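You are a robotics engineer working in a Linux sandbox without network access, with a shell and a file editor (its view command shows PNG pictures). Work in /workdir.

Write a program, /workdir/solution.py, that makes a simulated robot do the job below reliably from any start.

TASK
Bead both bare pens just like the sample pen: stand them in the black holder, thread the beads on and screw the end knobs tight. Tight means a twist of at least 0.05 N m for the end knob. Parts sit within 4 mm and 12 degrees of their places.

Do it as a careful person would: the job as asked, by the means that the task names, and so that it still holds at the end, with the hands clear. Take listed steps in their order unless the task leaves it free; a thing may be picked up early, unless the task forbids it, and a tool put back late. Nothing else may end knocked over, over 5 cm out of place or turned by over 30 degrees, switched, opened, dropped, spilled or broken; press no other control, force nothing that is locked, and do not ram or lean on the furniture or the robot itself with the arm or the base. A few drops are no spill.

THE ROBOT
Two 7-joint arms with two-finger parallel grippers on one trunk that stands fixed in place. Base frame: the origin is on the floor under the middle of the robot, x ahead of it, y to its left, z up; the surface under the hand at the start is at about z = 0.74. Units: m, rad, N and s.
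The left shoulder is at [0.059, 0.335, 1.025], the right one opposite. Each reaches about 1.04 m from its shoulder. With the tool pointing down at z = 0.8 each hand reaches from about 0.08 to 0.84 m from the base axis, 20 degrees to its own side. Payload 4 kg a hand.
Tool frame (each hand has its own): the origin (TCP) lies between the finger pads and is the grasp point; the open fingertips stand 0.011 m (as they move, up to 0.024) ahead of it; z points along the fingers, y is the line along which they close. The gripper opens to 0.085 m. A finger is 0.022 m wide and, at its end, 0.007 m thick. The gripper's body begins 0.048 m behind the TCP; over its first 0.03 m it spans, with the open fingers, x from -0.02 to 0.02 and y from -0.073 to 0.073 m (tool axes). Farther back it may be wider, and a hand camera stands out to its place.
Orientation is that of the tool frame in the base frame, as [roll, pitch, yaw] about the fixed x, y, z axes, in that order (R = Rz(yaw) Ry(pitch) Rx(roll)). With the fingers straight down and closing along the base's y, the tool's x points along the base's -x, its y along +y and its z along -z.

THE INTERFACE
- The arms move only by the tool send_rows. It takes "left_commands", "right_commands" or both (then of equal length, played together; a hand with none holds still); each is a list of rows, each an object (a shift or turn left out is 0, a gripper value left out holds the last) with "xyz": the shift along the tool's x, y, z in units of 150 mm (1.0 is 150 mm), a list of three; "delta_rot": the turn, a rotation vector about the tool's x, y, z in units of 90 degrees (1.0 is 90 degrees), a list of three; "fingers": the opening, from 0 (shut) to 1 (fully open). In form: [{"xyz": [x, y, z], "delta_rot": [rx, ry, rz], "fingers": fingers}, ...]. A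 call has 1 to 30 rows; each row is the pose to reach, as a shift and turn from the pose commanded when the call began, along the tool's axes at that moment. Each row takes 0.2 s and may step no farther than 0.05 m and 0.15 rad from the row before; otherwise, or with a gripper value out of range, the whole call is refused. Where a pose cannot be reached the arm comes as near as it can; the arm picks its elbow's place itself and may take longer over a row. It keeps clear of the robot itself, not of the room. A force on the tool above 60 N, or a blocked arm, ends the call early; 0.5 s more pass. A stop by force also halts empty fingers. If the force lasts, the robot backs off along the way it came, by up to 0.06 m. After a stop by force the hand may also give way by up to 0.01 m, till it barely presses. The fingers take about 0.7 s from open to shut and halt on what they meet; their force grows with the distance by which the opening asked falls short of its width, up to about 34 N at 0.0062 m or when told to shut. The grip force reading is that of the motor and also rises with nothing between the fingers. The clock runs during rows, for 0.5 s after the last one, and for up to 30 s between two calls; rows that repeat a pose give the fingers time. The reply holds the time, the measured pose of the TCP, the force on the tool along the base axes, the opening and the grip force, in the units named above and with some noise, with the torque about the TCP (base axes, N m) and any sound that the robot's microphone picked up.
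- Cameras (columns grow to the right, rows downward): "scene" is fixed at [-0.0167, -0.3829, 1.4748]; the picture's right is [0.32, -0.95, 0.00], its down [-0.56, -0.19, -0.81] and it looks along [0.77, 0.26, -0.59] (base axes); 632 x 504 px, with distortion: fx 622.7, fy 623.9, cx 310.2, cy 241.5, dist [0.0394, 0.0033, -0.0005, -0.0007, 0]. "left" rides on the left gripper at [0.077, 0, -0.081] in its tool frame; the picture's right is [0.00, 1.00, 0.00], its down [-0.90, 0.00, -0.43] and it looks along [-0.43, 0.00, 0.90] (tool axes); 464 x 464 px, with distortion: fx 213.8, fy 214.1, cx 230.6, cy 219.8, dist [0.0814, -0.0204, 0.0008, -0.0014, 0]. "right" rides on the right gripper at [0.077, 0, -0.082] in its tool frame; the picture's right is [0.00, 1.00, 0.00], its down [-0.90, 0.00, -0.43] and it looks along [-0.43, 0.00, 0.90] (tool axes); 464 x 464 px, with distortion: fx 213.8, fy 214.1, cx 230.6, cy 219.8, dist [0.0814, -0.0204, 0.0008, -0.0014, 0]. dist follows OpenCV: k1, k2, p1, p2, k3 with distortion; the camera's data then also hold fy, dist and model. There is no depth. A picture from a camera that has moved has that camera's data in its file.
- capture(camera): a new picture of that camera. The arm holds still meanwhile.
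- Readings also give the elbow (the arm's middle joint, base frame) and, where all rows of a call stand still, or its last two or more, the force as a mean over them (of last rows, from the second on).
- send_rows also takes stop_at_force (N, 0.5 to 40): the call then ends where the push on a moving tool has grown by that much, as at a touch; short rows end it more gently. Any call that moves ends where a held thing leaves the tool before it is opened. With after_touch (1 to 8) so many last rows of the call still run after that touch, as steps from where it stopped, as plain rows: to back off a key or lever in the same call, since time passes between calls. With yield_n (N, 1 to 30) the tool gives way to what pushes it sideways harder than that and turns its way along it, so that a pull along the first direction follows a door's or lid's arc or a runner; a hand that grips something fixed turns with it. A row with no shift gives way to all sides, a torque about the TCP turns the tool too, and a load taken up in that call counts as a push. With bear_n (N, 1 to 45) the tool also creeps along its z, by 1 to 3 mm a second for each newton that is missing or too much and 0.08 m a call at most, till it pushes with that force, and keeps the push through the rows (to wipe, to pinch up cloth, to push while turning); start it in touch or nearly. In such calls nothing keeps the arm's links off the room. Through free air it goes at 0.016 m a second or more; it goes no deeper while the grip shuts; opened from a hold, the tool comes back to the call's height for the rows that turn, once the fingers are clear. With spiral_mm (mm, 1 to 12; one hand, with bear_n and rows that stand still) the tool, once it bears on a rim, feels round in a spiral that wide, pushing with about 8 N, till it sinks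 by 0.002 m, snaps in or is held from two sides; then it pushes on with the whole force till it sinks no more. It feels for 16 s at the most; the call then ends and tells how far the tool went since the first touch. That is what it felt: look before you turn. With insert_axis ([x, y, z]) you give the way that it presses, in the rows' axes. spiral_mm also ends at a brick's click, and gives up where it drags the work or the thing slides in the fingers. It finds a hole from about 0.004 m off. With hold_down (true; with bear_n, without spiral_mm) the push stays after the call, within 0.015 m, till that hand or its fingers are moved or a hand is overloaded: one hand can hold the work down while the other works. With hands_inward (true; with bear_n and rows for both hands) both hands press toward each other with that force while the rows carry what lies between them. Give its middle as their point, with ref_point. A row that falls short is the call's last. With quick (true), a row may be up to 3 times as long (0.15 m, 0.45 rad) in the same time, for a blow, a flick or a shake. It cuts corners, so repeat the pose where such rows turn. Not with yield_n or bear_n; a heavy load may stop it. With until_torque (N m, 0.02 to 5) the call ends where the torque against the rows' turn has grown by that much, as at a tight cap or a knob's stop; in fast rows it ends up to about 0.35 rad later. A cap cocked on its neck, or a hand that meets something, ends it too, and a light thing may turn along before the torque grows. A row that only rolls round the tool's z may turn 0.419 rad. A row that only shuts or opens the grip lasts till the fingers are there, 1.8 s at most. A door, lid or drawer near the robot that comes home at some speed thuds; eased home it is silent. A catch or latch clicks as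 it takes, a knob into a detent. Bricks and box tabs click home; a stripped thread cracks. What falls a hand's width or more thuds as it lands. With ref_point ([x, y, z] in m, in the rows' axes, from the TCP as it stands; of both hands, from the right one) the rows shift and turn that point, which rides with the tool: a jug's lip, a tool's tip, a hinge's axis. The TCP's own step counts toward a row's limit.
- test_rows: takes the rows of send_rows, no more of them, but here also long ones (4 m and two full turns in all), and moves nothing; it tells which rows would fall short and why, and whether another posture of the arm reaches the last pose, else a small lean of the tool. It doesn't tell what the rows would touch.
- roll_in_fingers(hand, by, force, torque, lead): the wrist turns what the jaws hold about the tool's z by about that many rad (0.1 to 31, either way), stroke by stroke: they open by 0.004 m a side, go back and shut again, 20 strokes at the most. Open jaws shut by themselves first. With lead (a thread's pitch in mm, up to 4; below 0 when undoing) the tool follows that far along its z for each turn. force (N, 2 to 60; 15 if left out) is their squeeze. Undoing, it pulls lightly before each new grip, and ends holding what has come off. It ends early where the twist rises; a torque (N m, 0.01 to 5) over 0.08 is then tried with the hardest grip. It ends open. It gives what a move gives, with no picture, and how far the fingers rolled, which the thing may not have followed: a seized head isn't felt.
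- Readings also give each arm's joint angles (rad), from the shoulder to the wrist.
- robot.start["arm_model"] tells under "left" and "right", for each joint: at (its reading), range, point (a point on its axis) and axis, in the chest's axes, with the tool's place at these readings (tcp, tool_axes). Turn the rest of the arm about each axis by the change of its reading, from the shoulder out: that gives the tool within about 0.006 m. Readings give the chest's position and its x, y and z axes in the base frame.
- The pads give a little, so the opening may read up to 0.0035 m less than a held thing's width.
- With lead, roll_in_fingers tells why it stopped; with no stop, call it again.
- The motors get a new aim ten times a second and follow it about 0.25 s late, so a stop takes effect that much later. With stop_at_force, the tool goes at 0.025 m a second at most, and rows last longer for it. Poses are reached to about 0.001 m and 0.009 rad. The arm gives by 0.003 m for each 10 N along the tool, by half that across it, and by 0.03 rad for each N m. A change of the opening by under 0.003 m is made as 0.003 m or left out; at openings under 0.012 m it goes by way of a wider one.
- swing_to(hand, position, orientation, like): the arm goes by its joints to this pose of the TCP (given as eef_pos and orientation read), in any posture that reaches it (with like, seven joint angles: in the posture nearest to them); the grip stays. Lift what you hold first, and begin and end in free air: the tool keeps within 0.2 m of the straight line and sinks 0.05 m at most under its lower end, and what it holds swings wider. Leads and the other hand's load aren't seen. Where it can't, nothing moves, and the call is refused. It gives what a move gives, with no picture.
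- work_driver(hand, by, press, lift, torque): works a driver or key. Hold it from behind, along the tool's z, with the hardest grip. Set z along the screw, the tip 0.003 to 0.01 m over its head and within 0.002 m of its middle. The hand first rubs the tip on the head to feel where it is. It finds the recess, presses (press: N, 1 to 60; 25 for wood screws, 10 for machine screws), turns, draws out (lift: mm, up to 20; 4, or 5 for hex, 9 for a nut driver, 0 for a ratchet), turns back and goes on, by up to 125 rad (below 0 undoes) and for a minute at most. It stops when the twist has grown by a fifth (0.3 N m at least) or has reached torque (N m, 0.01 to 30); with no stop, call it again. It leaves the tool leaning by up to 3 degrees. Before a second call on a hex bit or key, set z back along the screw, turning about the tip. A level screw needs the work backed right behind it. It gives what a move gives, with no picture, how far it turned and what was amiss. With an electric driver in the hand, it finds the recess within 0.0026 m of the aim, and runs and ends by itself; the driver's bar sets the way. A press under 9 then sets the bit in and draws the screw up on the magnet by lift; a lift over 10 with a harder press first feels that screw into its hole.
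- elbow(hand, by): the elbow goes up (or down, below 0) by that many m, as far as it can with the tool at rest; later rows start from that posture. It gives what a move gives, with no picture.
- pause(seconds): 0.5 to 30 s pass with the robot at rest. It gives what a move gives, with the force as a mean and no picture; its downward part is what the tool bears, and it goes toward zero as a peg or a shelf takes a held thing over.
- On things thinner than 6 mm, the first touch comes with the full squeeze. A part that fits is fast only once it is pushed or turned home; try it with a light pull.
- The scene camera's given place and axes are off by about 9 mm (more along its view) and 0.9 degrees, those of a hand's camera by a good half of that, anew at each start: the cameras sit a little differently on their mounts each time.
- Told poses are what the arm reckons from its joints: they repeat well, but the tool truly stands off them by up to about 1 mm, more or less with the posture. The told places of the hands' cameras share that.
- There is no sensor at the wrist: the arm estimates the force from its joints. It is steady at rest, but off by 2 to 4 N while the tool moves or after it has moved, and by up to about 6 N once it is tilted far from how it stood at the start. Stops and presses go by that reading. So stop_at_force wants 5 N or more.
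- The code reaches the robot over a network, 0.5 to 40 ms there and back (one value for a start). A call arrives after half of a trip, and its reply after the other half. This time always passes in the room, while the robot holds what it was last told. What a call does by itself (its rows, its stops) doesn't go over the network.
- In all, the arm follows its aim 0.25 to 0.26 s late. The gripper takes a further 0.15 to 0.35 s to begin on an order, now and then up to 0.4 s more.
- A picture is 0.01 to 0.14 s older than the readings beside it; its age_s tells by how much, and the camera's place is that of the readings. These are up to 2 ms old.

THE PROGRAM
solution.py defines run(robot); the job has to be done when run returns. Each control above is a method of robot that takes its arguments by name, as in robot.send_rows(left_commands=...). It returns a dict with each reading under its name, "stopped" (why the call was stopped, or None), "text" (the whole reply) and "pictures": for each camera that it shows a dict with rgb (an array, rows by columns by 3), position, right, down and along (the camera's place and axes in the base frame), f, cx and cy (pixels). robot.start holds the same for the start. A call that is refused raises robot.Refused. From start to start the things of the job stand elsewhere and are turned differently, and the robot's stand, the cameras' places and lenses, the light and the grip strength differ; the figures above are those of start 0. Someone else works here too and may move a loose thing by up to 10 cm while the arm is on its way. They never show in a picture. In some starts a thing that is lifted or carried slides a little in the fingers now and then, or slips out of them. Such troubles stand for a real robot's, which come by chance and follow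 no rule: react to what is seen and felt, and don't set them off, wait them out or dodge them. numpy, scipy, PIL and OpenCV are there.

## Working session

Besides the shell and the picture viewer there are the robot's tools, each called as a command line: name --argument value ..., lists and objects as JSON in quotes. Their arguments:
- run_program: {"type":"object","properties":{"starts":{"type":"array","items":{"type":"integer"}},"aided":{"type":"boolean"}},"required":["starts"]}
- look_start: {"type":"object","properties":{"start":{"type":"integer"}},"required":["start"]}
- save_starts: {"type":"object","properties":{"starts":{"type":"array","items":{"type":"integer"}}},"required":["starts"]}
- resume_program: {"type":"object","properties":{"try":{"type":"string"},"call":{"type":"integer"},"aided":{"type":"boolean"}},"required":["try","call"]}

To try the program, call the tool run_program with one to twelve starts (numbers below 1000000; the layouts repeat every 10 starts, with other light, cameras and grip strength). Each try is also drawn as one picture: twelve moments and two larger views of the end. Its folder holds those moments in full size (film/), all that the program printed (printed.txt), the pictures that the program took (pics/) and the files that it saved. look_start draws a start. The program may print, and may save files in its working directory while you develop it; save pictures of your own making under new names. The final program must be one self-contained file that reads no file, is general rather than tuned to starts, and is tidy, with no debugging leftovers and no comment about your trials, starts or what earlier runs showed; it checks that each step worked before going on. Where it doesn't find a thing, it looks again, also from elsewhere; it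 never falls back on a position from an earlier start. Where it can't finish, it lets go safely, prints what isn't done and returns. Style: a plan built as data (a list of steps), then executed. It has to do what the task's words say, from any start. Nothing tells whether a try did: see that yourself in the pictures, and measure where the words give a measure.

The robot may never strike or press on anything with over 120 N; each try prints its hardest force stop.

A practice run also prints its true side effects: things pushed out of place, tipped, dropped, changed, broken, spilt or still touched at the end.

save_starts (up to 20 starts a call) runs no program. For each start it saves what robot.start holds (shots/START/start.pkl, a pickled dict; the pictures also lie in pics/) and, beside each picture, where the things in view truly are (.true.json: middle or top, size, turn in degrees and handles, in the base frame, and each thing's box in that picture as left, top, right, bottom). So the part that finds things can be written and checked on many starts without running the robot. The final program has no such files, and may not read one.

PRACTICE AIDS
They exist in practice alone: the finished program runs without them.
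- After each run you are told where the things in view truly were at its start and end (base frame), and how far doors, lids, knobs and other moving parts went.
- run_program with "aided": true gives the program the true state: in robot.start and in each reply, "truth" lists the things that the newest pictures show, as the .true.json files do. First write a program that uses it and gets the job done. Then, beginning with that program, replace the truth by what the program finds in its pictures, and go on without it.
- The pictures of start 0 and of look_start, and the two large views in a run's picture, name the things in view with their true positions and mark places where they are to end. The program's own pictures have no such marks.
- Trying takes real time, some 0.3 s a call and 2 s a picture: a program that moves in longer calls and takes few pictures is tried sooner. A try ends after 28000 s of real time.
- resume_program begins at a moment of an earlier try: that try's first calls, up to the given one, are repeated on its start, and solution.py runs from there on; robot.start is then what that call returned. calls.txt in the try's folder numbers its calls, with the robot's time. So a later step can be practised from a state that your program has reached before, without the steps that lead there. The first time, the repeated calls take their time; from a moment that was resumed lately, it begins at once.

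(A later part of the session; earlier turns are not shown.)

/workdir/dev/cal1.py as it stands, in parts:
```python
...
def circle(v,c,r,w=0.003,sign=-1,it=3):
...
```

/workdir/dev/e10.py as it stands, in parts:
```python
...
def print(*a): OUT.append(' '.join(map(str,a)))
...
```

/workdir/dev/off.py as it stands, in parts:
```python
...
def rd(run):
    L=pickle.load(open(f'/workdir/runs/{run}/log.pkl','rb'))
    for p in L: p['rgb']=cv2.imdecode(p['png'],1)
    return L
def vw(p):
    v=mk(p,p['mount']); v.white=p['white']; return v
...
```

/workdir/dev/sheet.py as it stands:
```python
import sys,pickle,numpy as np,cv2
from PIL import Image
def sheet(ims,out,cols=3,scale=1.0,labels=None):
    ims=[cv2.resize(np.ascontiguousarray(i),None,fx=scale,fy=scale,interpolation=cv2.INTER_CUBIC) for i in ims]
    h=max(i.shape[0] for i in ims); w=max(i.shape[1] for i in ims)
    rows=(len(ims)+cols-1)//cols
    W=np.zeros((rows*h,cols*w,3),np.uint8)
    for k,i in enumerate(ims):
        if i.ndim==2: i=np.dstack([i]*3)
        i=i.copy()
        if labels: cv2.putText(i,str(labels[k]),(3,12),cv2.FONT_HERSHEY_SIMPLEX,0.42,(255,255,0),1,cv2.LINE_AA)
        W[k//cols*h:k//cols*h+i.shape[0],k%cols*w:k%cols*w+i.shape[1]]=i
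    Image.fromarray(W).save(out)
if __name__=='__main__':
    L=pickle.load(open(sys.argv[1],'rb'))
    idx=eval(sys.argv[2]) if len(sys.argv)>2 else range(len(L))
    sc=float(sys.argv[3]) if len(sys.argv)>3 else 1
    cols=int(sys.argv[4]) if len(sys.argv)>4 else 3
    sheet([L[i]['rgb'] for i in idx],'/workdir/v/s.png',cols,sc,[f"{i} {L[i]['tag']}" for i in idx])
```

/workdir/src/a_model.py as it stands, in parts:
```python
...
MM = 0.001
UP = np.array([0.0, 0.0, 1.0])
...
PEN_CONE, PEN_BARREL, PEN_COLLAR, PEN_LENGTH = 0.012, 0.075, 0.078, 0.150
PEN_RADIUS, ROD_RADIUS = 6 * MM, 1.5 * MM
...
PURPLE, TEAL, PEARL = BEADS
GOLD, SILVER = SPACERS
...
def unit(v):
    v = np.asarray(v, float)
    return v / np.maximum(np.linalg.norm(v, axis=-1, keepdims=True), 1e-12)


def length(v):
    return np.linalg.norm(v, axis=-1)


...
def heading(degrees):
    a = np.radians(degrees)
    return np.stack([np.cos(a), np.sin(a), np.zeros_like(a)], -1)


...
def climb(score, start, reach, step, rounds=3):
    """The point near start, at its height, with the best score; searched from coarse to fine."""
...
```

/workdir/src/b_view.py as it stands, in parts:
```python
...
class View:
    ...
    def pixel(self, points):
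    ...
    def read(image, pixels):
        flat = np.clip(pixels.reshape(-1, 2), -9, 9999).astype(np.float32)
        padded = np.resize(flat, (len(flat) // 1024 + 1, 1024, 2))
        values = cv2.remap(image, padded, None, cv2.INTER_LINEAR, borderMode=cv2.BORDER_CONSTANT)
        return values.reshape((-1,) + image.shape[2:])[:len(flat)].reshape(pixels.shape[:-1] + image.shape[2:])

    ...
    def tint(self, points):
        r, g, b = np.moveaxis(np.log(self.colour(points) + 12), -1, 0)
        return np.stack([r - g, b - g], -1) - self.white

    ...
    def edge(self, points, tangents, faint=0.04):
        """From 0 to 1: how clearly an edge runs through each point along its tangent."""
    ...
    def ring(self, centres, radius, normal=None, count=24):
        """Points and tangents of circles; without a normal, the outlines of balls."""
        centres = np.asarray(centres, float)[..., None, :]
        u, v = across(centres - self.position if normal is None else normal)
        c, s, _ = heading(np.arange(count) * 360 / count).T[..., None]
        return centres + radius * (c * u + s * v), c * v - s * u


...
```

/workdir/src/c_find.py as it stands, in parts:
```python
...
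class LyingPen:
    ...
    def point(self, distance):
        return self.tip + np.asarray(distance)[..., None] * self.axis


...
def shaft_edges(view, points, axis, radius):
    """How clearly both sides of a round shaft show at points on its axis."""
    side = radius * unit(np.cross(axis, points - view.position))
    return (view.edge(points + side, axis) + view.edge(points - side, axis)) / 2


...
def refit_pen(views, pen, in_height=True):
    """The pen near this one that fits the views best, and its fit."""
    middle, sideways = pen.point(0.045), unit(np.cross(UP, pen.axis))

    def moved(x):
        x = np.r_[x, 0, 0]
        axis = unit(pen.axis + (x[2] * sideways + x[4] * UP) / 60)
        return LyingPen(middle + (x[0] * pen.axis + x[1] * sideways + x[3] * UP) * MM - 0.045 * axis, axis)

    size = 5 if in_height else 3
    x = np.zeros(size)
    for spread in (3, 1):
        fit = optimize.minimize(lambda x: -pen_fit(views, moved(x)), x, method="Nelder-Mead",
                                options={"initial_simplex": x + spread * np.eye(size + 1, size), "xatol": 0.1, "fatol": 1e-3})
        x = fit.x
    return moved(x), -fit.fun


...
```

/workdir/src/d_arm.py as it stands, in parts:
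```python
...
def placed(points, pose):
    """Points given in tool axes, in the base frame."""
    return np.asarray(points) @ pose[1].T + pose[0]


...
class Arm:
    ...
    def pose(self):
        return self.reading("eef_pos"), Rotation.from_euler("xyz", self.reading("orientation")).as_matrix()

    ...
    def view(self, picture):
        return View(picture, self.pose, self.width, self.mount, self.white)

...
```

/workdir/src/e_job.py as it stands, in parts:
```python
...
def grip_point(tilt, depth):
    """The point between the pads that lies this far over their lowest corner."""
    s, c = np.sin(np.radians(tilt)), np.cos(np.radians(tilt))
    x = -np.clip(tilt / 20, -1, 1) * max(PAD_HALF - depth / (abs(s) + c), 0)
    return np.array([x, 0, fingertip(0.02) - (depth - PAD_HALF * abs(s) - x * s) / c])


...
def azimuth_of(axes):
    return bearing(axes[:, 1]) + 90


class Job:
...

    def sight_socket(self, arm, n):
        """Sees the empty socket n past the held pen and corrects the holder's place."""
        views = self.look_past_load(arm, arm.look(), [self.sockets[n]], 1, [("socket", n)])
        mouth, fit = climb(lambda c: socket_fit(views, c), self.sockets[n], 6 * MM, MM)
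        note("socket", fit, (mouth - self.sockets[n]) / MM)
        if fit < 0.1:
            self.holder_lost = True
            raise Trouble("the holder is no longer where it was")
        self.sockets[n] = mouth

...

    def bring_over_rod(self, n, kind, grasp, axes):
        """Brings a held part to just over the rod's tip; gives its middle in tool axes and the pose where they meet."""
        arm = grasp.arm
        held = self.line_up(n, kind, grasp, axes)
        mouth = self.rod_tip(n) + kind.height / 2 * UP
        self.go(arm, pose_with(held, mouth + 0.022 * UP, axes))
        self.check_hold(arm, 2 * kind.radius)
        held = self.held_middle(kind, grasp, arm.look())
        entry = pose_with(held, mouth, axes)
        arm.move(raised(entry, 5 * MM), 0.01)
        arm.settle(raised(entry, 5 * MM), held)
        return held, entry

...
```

View /workdir/v/s.png

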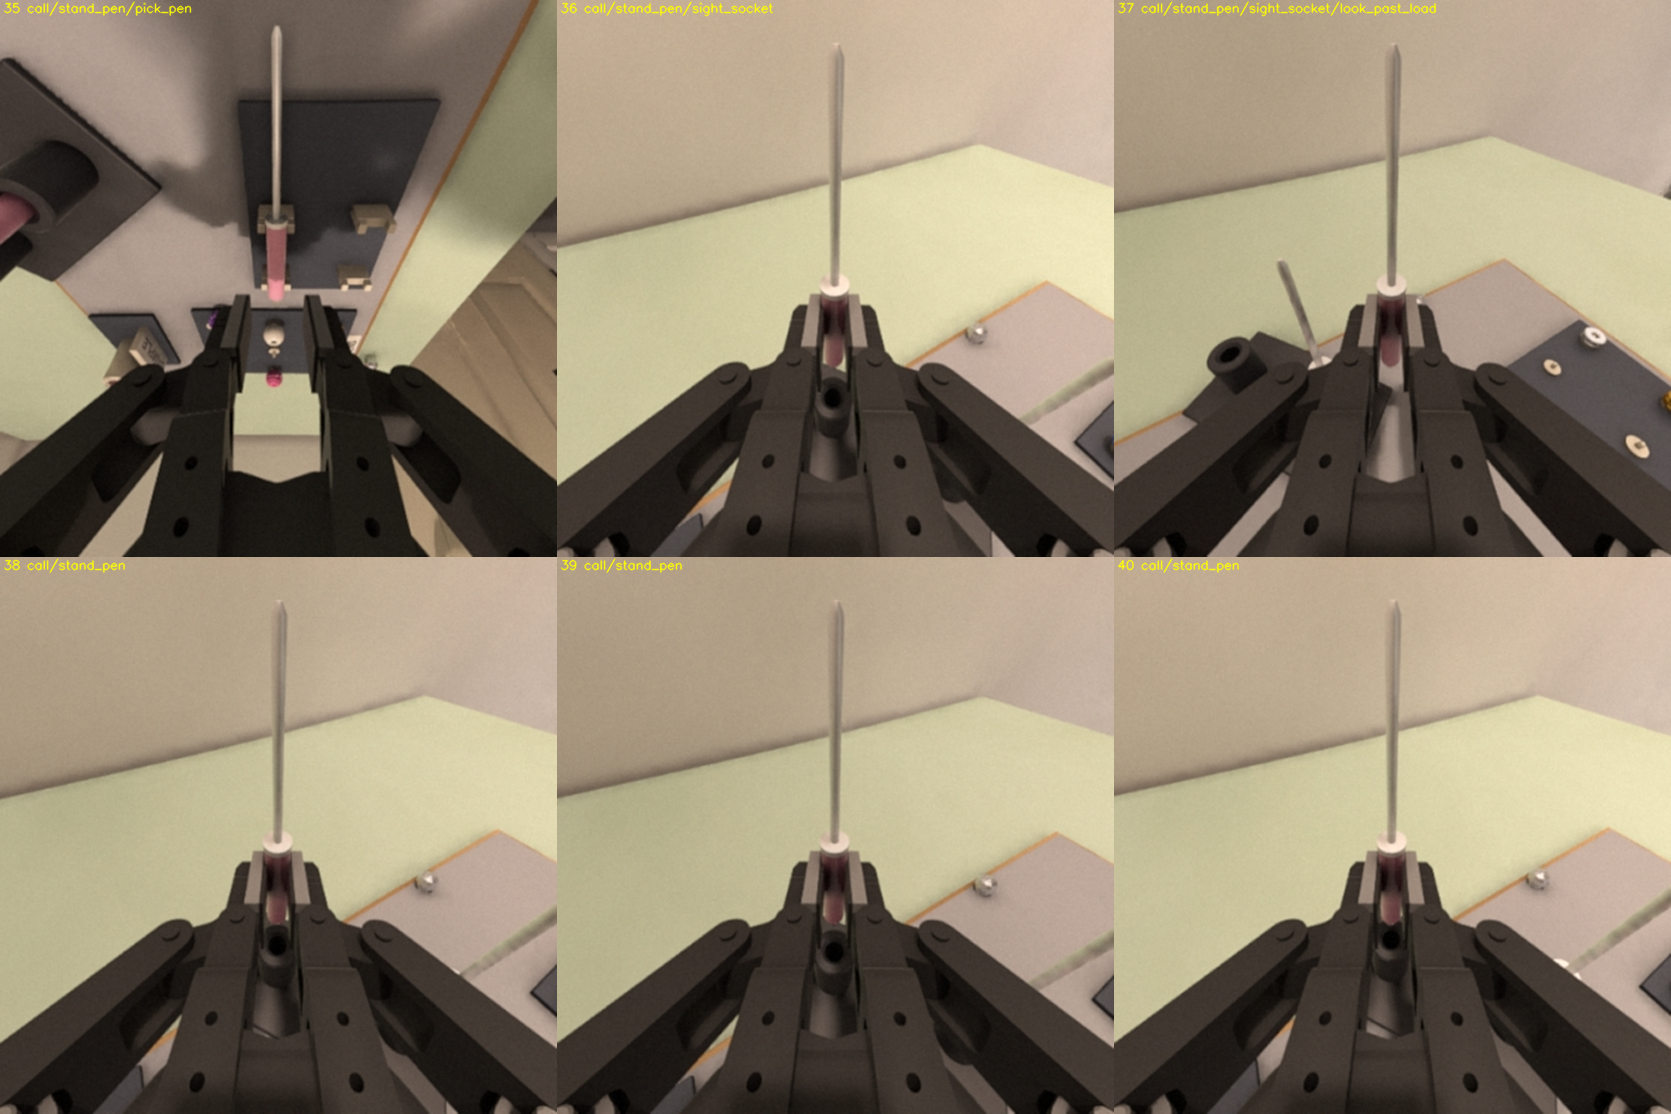

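```bash
cd /workdir; cat > dev/t18.py <<'E'
exec(open('/workdir/dev/off.py').read())
L=rd('023_start0'); idx=[41,42,45,46,50,51,54,55,59,60,63,64,78,79,82,83,87,88,91,92,121,122,125,126]
for i in idx:
    if 'held' in L[i]: print(i,L[i]['held'],L[i]['state'][L[i]['cam']+'_width'])
print(grip_point(39,.007)/MM)
sheet([L[i]['rgb'][215:325,175:285] for i in idx],'v/s.png',8,2.2,[f"{i} {L[i]['tag'].split('/')[-1]}" for i in idx])
E
python3 dev/t18.py
```

```text
41 ('purple rhinestone bead', array([-6.254, -0.486, 18.325]), 0) 0.0176
42 ('purple rhinestone bead', array([-6.381,  0.056, 19.119]), 0) 0.0176
45 ('purple rhinestone bead', array([-6.91 ,  0.647, 18.349]), 0) 0.0176
50 ('silver spacer', array([-6.305, -0.665, 18.746]), 1) 0.0148
51 ('silver spacer', array([-5.645, -0.574, 18.493]), 1) 0.0148
54 ('silver spacer', array([-5.705, -0.313, 18.96 ]), 1) 0.0148
[-6.023  0.    18.823]
```

View /workdir/v/s.png

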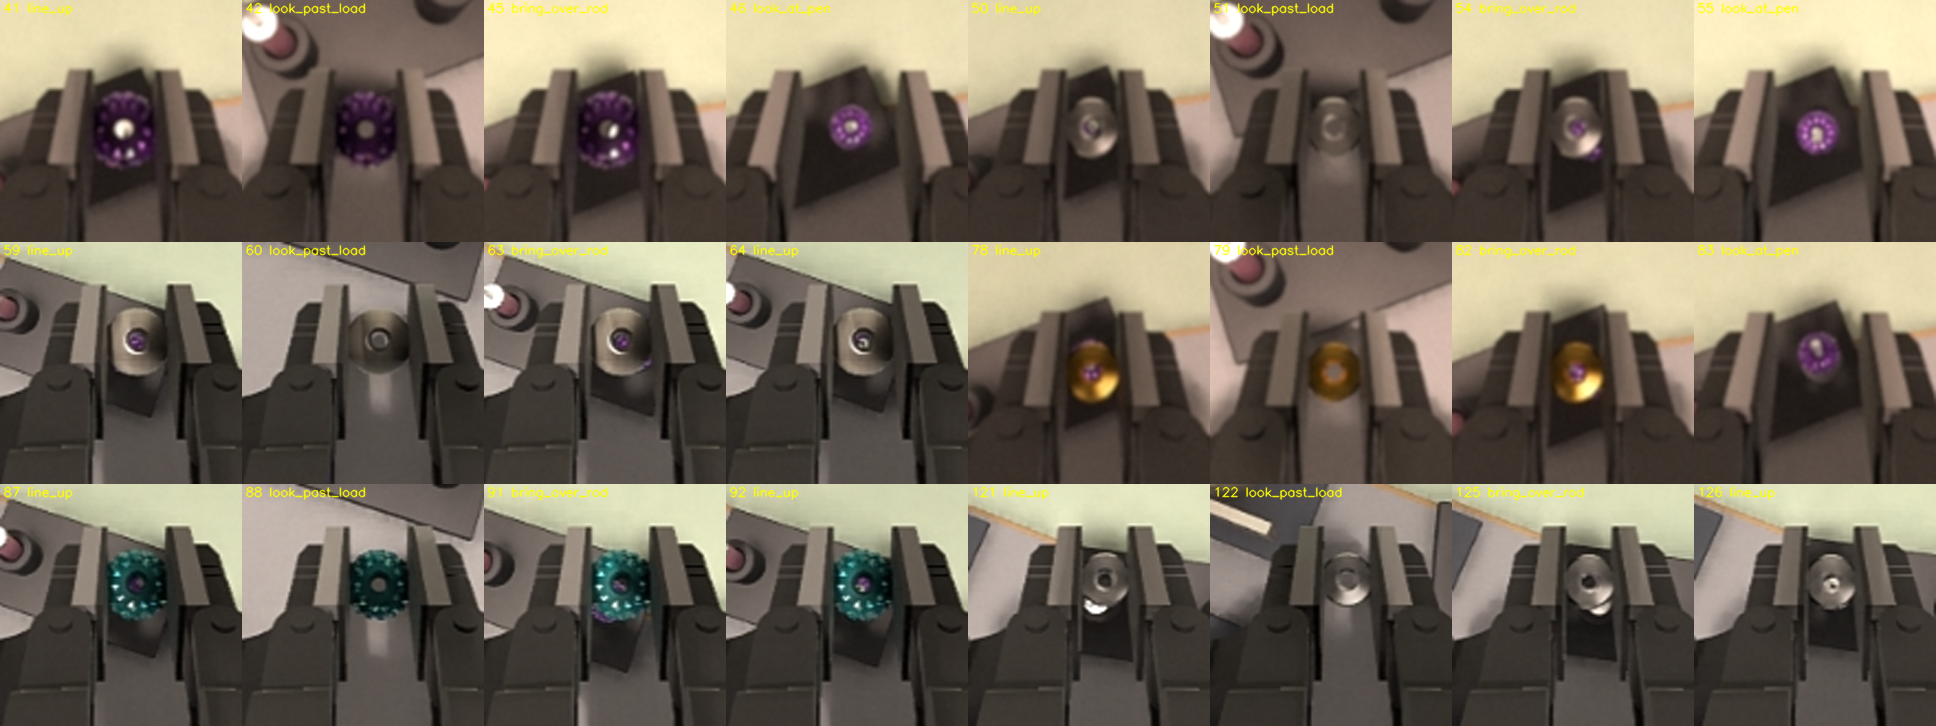

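```bash
cd /workdir; cat > dev/t20.py <<'E'
exec(open('/workdir/dev/off.py').read())
L=rd('023_start0'); G=grip_point(39,.007); order=[PURPLE,SILVER,PEARL,GOLD,TEAL]
def fits(view,kind,guess):
    out=lambda c: view.edge(*view.ring(c,kind.radius,count=32)).mean(1)
    hole=lambda c: view.edge(*view.ring(c-kind.height/2*UP,2.25*MM,UP)).mean(1)
    return [climb(f,guess,4.5*MM,.75*MM) for f in (out,hole,lambda c: out(c)+hole(c)/2)]
for i,p in enumerate(L):
    if 'bring_over_rod' in p['tag']:
        v=vw(p); n=int(len(p['stacks'][0])==5); kind=order[len(p['stacks'][n])]; g=placed(G,v.pose); f=heading(azimuth_of(v.pose[1]))
        print(i,kind.name[:6],p['cam'][0],*[f"| {(c-g)@f/MM:5.2f} {(c-g)@v.pose[1][:,1]/MM:5.2f} {s:.2f}" for c,s in fits(v,kind,g)])
E
python3 dev/t20.py | awk 'NR<=14 || (NR>=26 && NR<=66)'
```

```text
41 purple l | -1.05  0.27 0.41 |  0.16 -0.54 0.63 | -0.14 -0.31 0.68
42 purple l | -0.29 -0.20 0.42 |  0.01 -0.42 0.73 | -0.12 -0.23 0.77
43 purple l | -0.41 -0.44 0.51 | -0.28 -0.63 0.74 | -0.35 -0.53 0.86
44 purple l | -0.68 -0.98 0.50 | -0.40 -0.35 0.75 | -0.41 -0.44 0.86
45 purple l | -1.42  0.58 0.38 | -0.95  1.35 0.53 | -0.36 -0.11 0.61
50 silver l | -0.61 -0.57 0.39 | -4.67  2.78 0.39 | -1.14 -1.15 0.45
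51 silver l |  3.47  1.93 0.28 | -1.04 -1.09 0.27 |  4.05 -2.92 0.35
52 silver l | -0.11  3.23 0.24 |  2.58 -1.22 0.27 |  4.10 -2.16 0.32
53 silver l | -0.17 -0.48 0.41 |  0.26 -0.47 0.40 | -0.01 -0.51 0.60
54 silver l |  0.88  0.18 0.35 |  0.36  0.11 0.50 |  0.62  0.14 0.59
59 pearl  r | -1.51 -0.38 0.38 | -0.42 -1.11 0.55 | -0.58 -1.00 0.63
60 pearl  r | -0.12 -0.45 0.37 |  0.45 -0.61 0.45 | -0.01 -0.49 0.58
61 pearl  r | -0.66 -0.19 0.37 | -0.71  0.07 0.44 | -0.67 -0.00 0.59
62 pearl  r | -0.74 -0.71 0.39 | -0.21 -0.31 0.42 | -0.75 -0.53 0.57
78 gold s l | -1.23  0.22 0.62 | -0.24 -0.38 0.54 | -0.48 -0.34 0.83
79 gold s l |  0.28 -0.30 0.67 | -0.19 -0.14 0.69 | -0.11 -0.15 1.00
80 gold s l | -0.28 -0.12 0.65 | -0.29 -0.20 0.67 | -0.28 -0.12 0.99
81 gold s l | -0.11 -1.08 0.64 |  0.19 -0.37 0.73 |  0.06 -0.60 0.97
82 gold s l | -1.12 -0.14 0.57 | -0.28 -0.12 0.59 | -0.54 -0.16 0.85
87 teal b r | -0.61 -1.12 0.40 | -0.66 -0.86 0.62 | -0.65 -1.04 0.70
88 teal b r | -1.04 -1.55 0.46 | -0.98 -1.13 0.70 | -1.02 -1.25 0.79
89 teal b r |  0.14 -1.26 0.45 | -0.95 -1.02 0.65 | -0.94 -1.21 0.74
90 teal b r | -1.43 -1.02 0.46 | -0.83 -1.06 0.67 | -0.85 -1.36 0.78
91 teal b r | -0.58 -1.49 0.45 | -0.80 -0.95 0.55 | -0.83 -1.06 0.69
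92 teal b r | -1.53 -0.68 0.43 | -0.78 -0.82 0.61 | -0.80 -1.12 0.71
93 teal b r | -0.68 -1.34 0.48 | -0.66 -1.04 0.70 | -0.66 -1.04 0.82
94 teal b r | -0.91 -1.10 0.43 | -0.81 -0.76 0.64 | -0.95 -1.03 0.74
95 teal b r | -1.38 -0.78 0.52 | -0.77 -1.01 0.70 | -0.77 -1.01 0.82
96 teal b r | -0.70 -1.46 0.44 | -1.04 -1.37 0.59 | -0.88 -1.47 0.71
106 purple l |  0.80  0.31 0.42 |  0.88 -0.51 0.63 |  0.93 -0.45 0.70
107 purple l |  1.00 -0.63 0.43 |  1.09 -0.26 0.68 |  1.10 -0.38 0.75
108 purple l |  1.32 -0.23 0.48 |  1.17 -0.54 0.70 |  1.23 -0.48 0.82
109 purple l |  1.45 -0.34 0.50 |  1.41 -0.52 0.74 |  1.45 -0.34 0.86
110 purple l |  0.72 -0.17 0.42 |  1.03 -0.98 0.59 |  1.12 -0.61 0.67
121 silver r |  0.20 -1.52 0.40 |  0.37 -1.02 0.40 |  0.50 -0.88 0.58
122 silver r | -0.06 -1.53 0.33 | -3.63  2.40 0.35 | -0.02 -1.87 0.42
123 silver r |  0.02 -2.48 0.30 |  0.60 -1.38 0.29 |  0.65 -1.54 0.40
124 silver r |  0.18 -2.42 0.34 |  0.84 -1.56 0.29 |  0.82 -1.74 0.46
125 silver r |  0.29 -1.05 0.44 |  0.29 -1.31 0.51 |  0.29 -1.05 0.69
126 silver r |  0.13 -0.84 0.49 | -1.11 -0.85 0.48 |  0.06 -1.13 0.60
127 silver r | -0.73 -1.16 0.36 | -5.02  2.77 0.34 | -0.75 -1.34 0.47
128 silver r | -1.23 -2.48 0.32 | -1.79  0.06 0.25 | -1.18 -2.37 0.40
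129 silver r | -0.70 -1.24 0.32 |  4.35  0.72 0.32 | -0.72 -1.42 0.41
130 silver r | -1.05 -1.01 0.49 | -1.51 -1.44 0.51 | -1.23 -1.25 0.73
135 pearl  r | -1.12 -1.22 0.41 |  0.34 -0.09 0.34 |  0.01 -0.86 0.49
136 pearl  r |  0.42 -1.39 0.36 |  0.92 -0.43 0.57 |  0.79 -0.70 0.57
137 pearl  r |  0.55 -1.13 0.43 |  1.15 -0.49 0.57 |  0.97 -0.69 0.63
138 pearl  r |  0.51 -1.54 0.33 |  1.01 -0.57 0.48 |  1.05 -0.64 0.56
139 pearl  r | -0.94 -1.03 0.39 |  0.86 -1.81 0.37 |  0.87 -1.33 0.45
144 gold s r | -0.67 -0.67 0.57 | -0.87 -0.50 0.48 | -0.90 -0.61 0.81
145 gold s r | -0.61 -1.12 0.64 | -0.42 -1.11 0.66 | -0.49 -1.15 0.96
146 gold s r | -0.53 -1.08 0.67 | -0.32 -0.95 0.65 | -0.39 -0.99 0.99
147 gold s r | -0.69 -0.97 0.62 | -0.47 -0.85 0.64 | -0.50 -0.96 0.93
148 gold s r | -0.18 -1.35 0.55 | -0.64 -0.56 0.47 | -0.60 -0.63 0.78
149 gold s r |  0.39 -0.84 0.56 | -0.54 -0.89 0.68 | -0.43 -0.92 0.89
```

```bash
cd /workdir; cat > dev/t20.py <<'E'
exec(open('/workdir/dev/off.py').read())
L=rd('023_start0'); G=grip_point(39,.007); order=[PURPLE,SILVER,PEARL,GOLD,TEAL]
def sc(view,kind,c,var):
    out=view.edge(*view.ring(c,kind.radius,count=32)).mean(1)
    hole=view.edge(*view.ring(c-kind.height/2*UP,2.25*MM,UP)).mean(1)
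    if var==0: return out+hole/2
    if var==1: return out+hole
    allr=np.mean([view.edge(*view.ring(c+kind.height/2*UP,r*MM,UP),faint=0.02).mean(1) for r in (2.3,3,3.7,4.4)],0)
    if var==2: return out+hole/2+allr
    return out+np.mean([view.edge(*view.ring(c+kind.height/2*UP,r*MM,UP),faint=0.02).mean(1) for r in (1.8,2.3,2.8,3.3,3.8)],0)*1.5
grp=[]
for i,p in enumerate(L):
    if 'bring_over_rod' in p['tag']:
        grp.append(vw(p))
        if p['tag'].endswith('bring_over_rod'):
            n=int(len(p['stacks'][0])==5); kind=order[len(p['stacks'][n])]; f=heading(azimuth_of(grp[0].pose[1])); s=''
            for var in range(4):
                c,q=climb(lambda d: np.mean([sc(v,kind,placed(G,v.pose)+d,var) for v in grp],0),np.zeros(3),4.5*MM,.75*MM)
                one=np.array([climb(lambda d: sc(v,kind,placed(G,v.pose)+d,var),np.zeros(3),4.5*MM,.75*MM)[0] for v in grp])
                s+=f"| {c@f/MM:5.2f} {c@grp[0].pose[1][:,1]/MM:5.2f} {q:.2f} ({length(one-c).mean()/MM:.2f})"
            print(i,kind.name[:6],p['cam'][0],s); grp=[]
E
python3 dev/t20.py
```

```text
45 purple l | -0.32 -0.37 0.73 (0.19)| -0.24 -0.38 1.05 (0.23)| -0.22 -0.30 1.24 (0.23)| -0.14 -0.31 1.33 (0.28)
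54 silver l |  0.55  0.24 0.41 (2.45)|  0.55  0.24 0.54 (2.38)|  0.54  0.16 0.67 (0.42)|  0.27 -0.39 0.71 (0.48)
63 pearl  r | -0.54 -0.40 0.57 (0.41)| -0.54 -0.40 0.77 (0.40)| -0.67 -0.67 0.92 (0.41)| -0.88 -0.98 0.98 (0.35)
68 pearl  r | -0.33 -0.58 0.54 (0.58)| -0.33 -0.58 0.73 (0.55)| -0.57 -1.01 0.89 (0.45)| -0.75 -1.02 0.97 (0.38)
73 pearl  r | -0.42 -0.44 0.55 (0.38)| -0.31 -0.47 0.75 (0.40)| -0.51 -0.78 0.90 (0.35)| -0.75 -1.02 0.97 (0.31)
82 gold s l | -0.22 -0.30 0.90 (0.28)| -0.13 -0.23 1.21 (0.25)| -0.13 -0.23 1.41 (0.23)| -0.13 -0.23 1.48 (0.23)
91 teal b r | -0.87 -1.17 0.73 (0.16)| -0.84 -1.05 1.04 (0.18)| -1.06 -1.18 1.08 (0.18)| -1.46 -1.31 1.13 (0.16)
96 teal b r | -0.80 -1.12 0.75 (0.16)| -0.80 -1.12 1.07 (0.15)| -0.99 -1.13 1.11 (0.11)| -1.47 -1.12 1.16 (0.19)
110 purple l |  1.16 -0.42 0.74 (0.18)|  1.11 -0.49 1.06 (0.22)|  1.11 -0.49 1.17 (0.22)|  1.11 -0.49 1.23 (0.20)
125 silver r |  0.39 -1.54 0.48 (0.49)|  0.48 -1.07 0.64 (0.44)|  0.32 -1.12 0.70 (0.31)| -0.03 -1.61 0.74 (1.24)
130 silver r | -0.78 -1.26 0.46 (0.55)| -1.04 -1.27 0.60 (0.62)| -1.23 -1.25 0.71 (0.57)| -1.23 -1.25 0.74 (0.34)
139 pearl  r |  0.90 -0.73 0.52 (0.37)|  0.93 -0.62 0.72 (0.33)|  0.31 -0.88 0.77 (0.33)|  0.10 -1.00 0.89 (0.41)
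148 gold s r | -0.54 -0.89 0.88 (0.25)| -0.54 -0.89 1.15 (0.25)| -0.53 -1.08 1.38 (0.23)| -0.61 -1.12 1.41 (0.27)
153 gold s r | -0.39 -0.99 0.88 (0.17)| -0.39 -0.99 1.18 (0.20)| -0.49 -1.15 1.41 (0.19)| -0.64 -1.23 1.45 (0.29)
158 gold s r | -0.30 -1.14 0.87 (0.28)| -0.35 -1.07 1.16 (0.30)| -0.34 -1.25 1.40 (0.22)| -0.37 -1.37 1.42 (0.22)
163 gold s r | -0.31 -1.14 0.88 (0.32)| -0.31 -1.14 1.16 (0.32)| -0.34 -1.25 1.37 (0.32)| -0.41 -1.29 1.39 (0.38)
```

```bash
cd /workdir; cat > dev/t21.py <<'E'
exec(open('/workdir/dev/off.py').read())
def held_pen_fit(view, pen):
    rod = pen.point(np.linspace(PEN_COLLAR + 6 * MM, PEN_LENGTH - 6 * MM, 16))
    end = pen.point(PEN_LENGTH + np.array([-5, -4, -3, -1, 0, 1]) * MM)
    collar = view.edge(*view.ring(pen.point(PEN_COLLAR), PEN_RADIUS, pen.axis))
    return (shaft_edges(view, rod, pen.axis, ROD_RADIUS).mean() + collar.mean()
            + shaft_edges(view, end, pen.axis, ROD_RADIUS) @ np.repeat([1, -1], 3) / 6)
def refit_held(view, pen, grip):
    side=view.pose[1][:,1]; normal=np.cross(pen.axis,side)
    def moved(x):
        axis=unit(pen.axis+(x[1]*normal+x[4]*side)/57)
        return LyingPen(pen.point(grip)+(x[0]*pen.axis+x[2]*normal+x[3]*side)*MM-grip*axis,axis)
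    cost=lambda x: -held_pen_fit(view,moved(x))+(x[2]/12)**2
    x=min(([a,b,0,c,0] for a in range(-12,7,1) for b in np.arange(-12,13,1.5) for c in (-1,0,1)),key=cost)
    for sp in (1.5,.5):
        r=optimize.minimize(cost,x,method='Nelder-Mead',options=dict(initial_simplex=x+sp*np.eye(6,5),xatol=.05,fatol=1e-3)); x=r.x
    return moved(x),-r.fun,x
ims=[]
for r in sorted(glob.glob('runs/02[123]_start*')):
    L=rd(r[5:])
    for i,p in enumerate(L):
        if 'held' in p and p['tag'].endswith('sight_socket'):
            v=vw(p); tilt=np.degrees(np.arcsin(v.pose[1][2,0])); G=grip_point(tilt-90,.014)
            pen=LyingPen(placed(G,v.pose)-.053*UP,UP); t0=time.time(); q,f,x=refit_held(v,pen,.053)
            print(r[5:],i,round(tilt),x,round(f,2),'err',(q.point(.075)-v.pose[0])@v.pose[1]/MM-p['held'][1],'tilt',p['held'][2],round(time.time()-t0,1))
            im=cv2.resize(p['rgb'][:330,190:270],None,fx=3,fy=3,interpolation=cv2.INTER_CUBIC)
            pts=np.vstack([v.ring(q.point(s),rr,q.axis,10)[0] for s,rr in ((.078,.006),(.15,.0007),(.012,.006),(.12,.0015))])
            for u in v.pixel(pts): cv2.circle(im,(int((u[0]-190+.5)*3),int((u[1]+.5)*3)),1,(255,0,0),-1)
            ims.append(im)
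sheet(ims[::3][:8],'v/s.png',8,1)
E
python3 dev/t21.py
```

```text
021_start0 26 80 [ 0.442  1.092  0.384 -0.343  0.519] 1.07 err [ 0.449 -0.356  0.928] tilt 0 0.7
021_start0 42 74 [-1.298  2.11  -0.011 -1.784  0.72 ] 1.41 err [-0.837 -0.85  -0.121] tilt 4 0.8
021_start0 58 80 [-1.194  3.07   0.122 -0.56   0.962] 1.12 err [0.077 0.006 1.87 ] tilt 1 0.7
021_start0 74 64 [-1.757 -1.558 -0.992 -1.683  0.256] 1.47 err [-0.964 -0.556  0.547] tilt 4 0.7
021_start0 90 80 [-1.064  2.093 -0.479 -0.473  0.408] 1.13 err [-0.455 -0.602  1.991] tilt 1 0.8
021_start3 26 70 [-0.367  1.217 -1.193 -1.199 -0.493] 1.45 err [ 0.437 -1.06  -0.384] tilt 0 0.8
021_start3 42 60 [-1.34   2.401 -0.67  -0.724  0.086] 1.43 err [ 0.154 -1.114  1.479] tilt 0 0.8
021_start6 53 70 [-1.915  2.993  0.813 -0.199  0.44 ] 1.27 err [-0.763 -0.66  -0.12 ] tilt 0 0.7
021_start6 69 70 [ 1.08  10.708  0.038  0.176 -0.101] 1.15 err [ 0.303 -1.05  -2.61 ] tilt 6 0.7
021_start6 85 70 [-1.511  0.704 -0.916 -0.127  0.448] 1.2 err [-0.211 -0.781  0.137] tilt 5 0.7
021_start6 116 60 [-1.373  2.967 -0.571 -0.648  0.594] 1.34 err [-1.168 -1.337  1.043] tilt 2 0.7
021_start9 29 80 [-0.733  0.172 -0.145  0.284  0.05 ] 1.04 err [-0.426  0.595 -0.469] tilt 0 0.7
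021_start9 45 70 [-1.722  3.481 -1.83   0.535  0.075] 1.19 err [-0.85   1.005  0.272] tilt 0 0.7
021_start9 61 80 [-1.513 -0.579  0.126  0.53  -0.146] 1.06 err [-1.198  0.986  1.372] tilt 0 0.7
021_start9 77 80 [-0.653  0.79  -0.927  0.621 -0.184] 1.07 err [-0.998  0.928 -0.707] tilt 0 0.8
021_start9 93 70 [-0.845 -1.135 -1.051  0.643  0.12 ] 1.28 err [-0.567  1.262  0.883] tilt 1 0.7
022_start0 26 80 [ 0.337  4.029 -0.33  -0.505  0.081] 1.11 err [ 0.237 -0.33   1.232] tilt 0 0.7
022_start0 42 80 [ 0.484  0.214 -0.956 -0.809  0.515] 1.17 err [ 0.327 -0.194  0.81 ] tilt 2 0.7
022_start3 26 60 [-1.267  0.806 -0.052 -0.323  0.143] 1.49 err [ 0.468 -0.926  1.609] tilt 0 0.8
022_start3 34 63 [-1.1    8.899  1.183 -1.205 -1.256] 1.38 err [-1.259 -1.107  1.292] tilt 2 0.7
022_start3 50 62 [-4.146 11.757  0.829 -1.033 -0.908] 1.38 err [-2.342 -0.996  1.97 ] tilt 2 0.7
022_start6 53 64 [-1.981  5.685  0.575 -0.501  0.532] 1.32 err [-1.874 -1.238  1.616] tilt 4 0.7
022_start6 69 70 [-1.013  4.549 -0.149 -0.25  -0.054] 1.25 err [-1.268 -1.644  0.517] tilt 0 0.7
022_start9 29 80 [-0.229  0.997 -0.314  0.372 -0.132] 1.05 err [-0.796  1.241  0.321] tilt 0 0.7
022_start9 45 70 [-0.701  1.788 -0.619  0.349  0.065] 1.17 err [-0.715  0.901  0.365] tilt 0 0.7
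023_start0 26 80 [-2.855  3.545  0.696 -0.49   0.858] 1.18 err [0.521 0.183 0.706] tilt 1 0.8
023_start0 34 80 [-0.98   0.451 -1.622 -1.804  0.047] 1.25 err [-0.414 -0.881 -0.615] tilt 0 0.8
023_start9 29 80 [-0.856  0.191 -0.842  0.344 -0.021] 1.07 err [-1.045  1.164  0.246] tilt 0 0.8
023_start9 36 72 [-0.546  8.342  0.221 -0.532  0.514] 1.16 err [ 0.738 -0.343 -0.932] tilt 2 0.7
```

View /workdir/v/s.png

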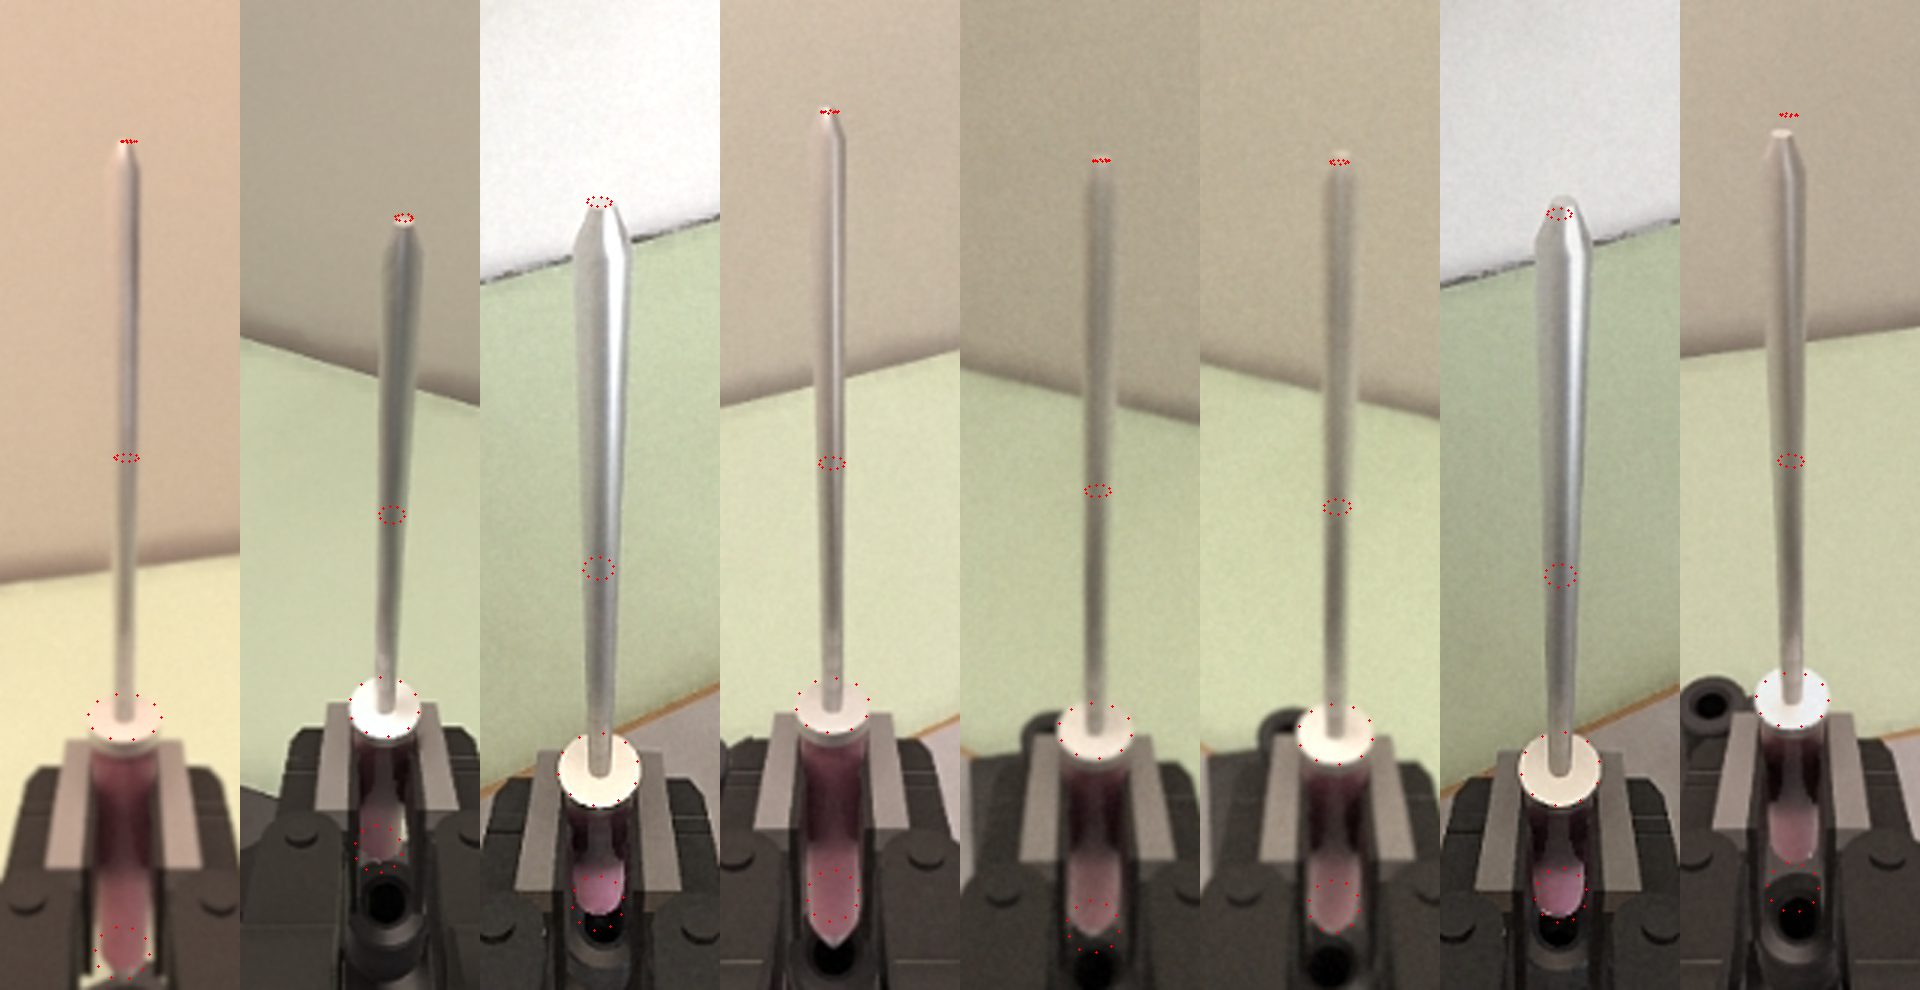

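```bash
cd /workdir; python3 - <<'E'
s=open('dev/t21.py').read()
s=s.replace("""    return (shaft_edges(view, rod, pen.axis, ROD_RADIUS).mean() + collar.mean()
""","""    near = unit(np.cross(pen.axis, np.cross(view.position - pen.tip, pen.axis)))
    red = view.tint(pen.point(PEN_CONE + np.array([9, 6, 3, -3, -6, -9]) * MM) + PEN_RADIUS * near)[:, 0]
    return (shaft_edges(view, rod, pen.axis, ROD_RADIUS).mean() + collar.mean() + np.clip(red / 0.25, 0, 1) @ np.repeat([1, -1], 3) / 4
""").replace("(x[2]/12)**2","(x[2]/25)**2").replace("[a,b,0,c,0] for a in range(-12,7,1) for b in np.arange(-12,13,1.5) for c in (-1,0,1)","[a,b,d,-.5,0] for a in range(-12,7,2) for b in np.arange(-12,13,2) for d in (-4,-2,0,2,4)")
open('dev/t21.py','w').write(s)
E
python3 dev/t21.py
```

```text
021_start0 26 80 [-0.187  0.303  1.5   -0.26   0.411] 1.81 err [-0.029 -0.311  1.834] tilt 0 0.6
021_start0 42 74 [-0.127 -4.639  1.997 -1.715  0.404] 2.17 err [ 0.073 -0.911 -0.992] tilt 4 0.7
021_start0 58 80 [-1.367  0.553  1.641 -0.269  0.673] 1.79 err [0.035 0.187 2.435] tilt 1 0.7
021_start0 74 64 [-1.737 -3.477 -0.144 -1.598  0.108] 2.1 err [-0.927 -0.527  0.652] tilt 4 0.7
021_start0 90 80 [ 0.202 -1.523 -0.06  -0.177  0.058] 1.82 err [ 0.627 -0.442  0.808] tilt 1 0.6
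021_start3 26 70 [-0.201 -0.1   -0.699 -1.212 -0.453] 2.2 err [ 0.593 -1.059 -0.456] tilt 0 0.7
021_start3 42 60 [-0.585 -0.13  -0.096 -0.418 -0.099] 2.23 err [ 0.622 -0.879  0.742] tilt 0 0.7
021_start6 53 70 [-3.817  0.264  3.911 -0.312  0.455] 1.89 err [-1.823 -0.764  2.442] tilt 0 0.7
021_start6 69 70 [ 1.234  5.037  2.477 -0.076  0.364] 1.85 err [ 0.83  -1.125 -2.468] tilt 6 0.7
021_start6 85 70 [-5.81   5.867  0.2   -0.223  0.616] 1.83 err [-3.3   -0.794  4.555] tilt 5 0.6
021_start6 116 60 [-2.822 -0.705  1.781  0.133 -0.276] 1.82 err [-1.929 -0.887  2.565] tilt 2 0.7
021_start9 29 80 [-0.084 -0.649 -0.478  0.311  0.102] 1.75 err [ 0.1    0.642 -1.221] tilt 0 0.7
021_start9 45 70 [-6.803  0.382  3.233  0.629 -0.212] 1.82 err [-4.265  0.994  5.631] tilt 0 0.7
021_start9 61 80 [-1.509 -0.481  0.025  0.543 -0.153] 1.81 err [-1.205  0.997  1.309] tilt 0 0.6
021_start9 77 80 [-0.452 -0.841 -0.11   0.814 -0.381] 1.78 err [-0.768  1.046 -0.557] tilt 0 0.7
021_start9 93 70 [-8.329  0.475  3.776  0.746  0.134] 1.79 err [-5.681  1.416  8.594] tilt 1 0.6
022_start0 26 80 [-0.077  0.104  2.024 -0.493  0.026] 1.84 err [ 0.034 -0.34   2.126] tilt 0 0.6
022_start0 42 80 [ 0.457 -1.717  0.082 -0.754  0.475] 1.89 err [ 0.341 -0.154  1.105] tilt 2 0.6
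022_start3 26 60 [-5.478  1.547  1.528 -0.701  0.287] 1.97 err [-2.251 -1.227  5.333] tilt 0 0.7
022_start3 34 63 [ 0.837 -1.664  4.627 -1.576 -0.479] 2.13 err [ 0.414 -1.173 -0.245] tilt 2 0.7
022_start3 50 62 [-1.247 -1.25   4.797 -1.604  0.096] 2.06 err [ 0.18  -1.206 -0.437] tilt 2 0.7
022_start6 53 64 [ 0.178 -4.326  3.93  -0.289  0.219] 1.98 err [-0.099 -1.159  0.219] tilt 4 0.7
022_start6 69 70 [ 1.539 -0.84   0.346 -0.476  0.366] 1.92 err [ 0.64  -1.71  -1.873] tilt 0 0.7
022_start9 29 80 [-1.428  0.694  1.221  0.58  -0.255] 1.78 err [-1.729  1.396  1.926] tilt 0 0.7
022_start9 45 70 [ 0.639 -1.304 -0.064  0.392 -0.13 ] 1.85 err [ 0.336  0.866 -0.69 ] tilt 0 0.6
023_start0 26 80 [-2.936 -0.142  2.514 -0.492  0.757] 1.85 err [0.553 0.143 1.105] tilt 1 0.7
023_start0 34 80 [-6.213  2.388  3.859 -1.35  -0.009] 1.75 err [-4.495 -0.458  6.435] tilt 0 0.6
023_start9 29 80 [-2.831  0.61   1.325  0.983 -0.495] 1.71 err [-2.605  1.619  2.872] tilt 0 0.7
023_start9 36 72 [-0.351 -2.935  5.428 -0.141 -0.126] 1.87 err [ 1.39  -0.195 -0.206] tilt 2 0.7
```

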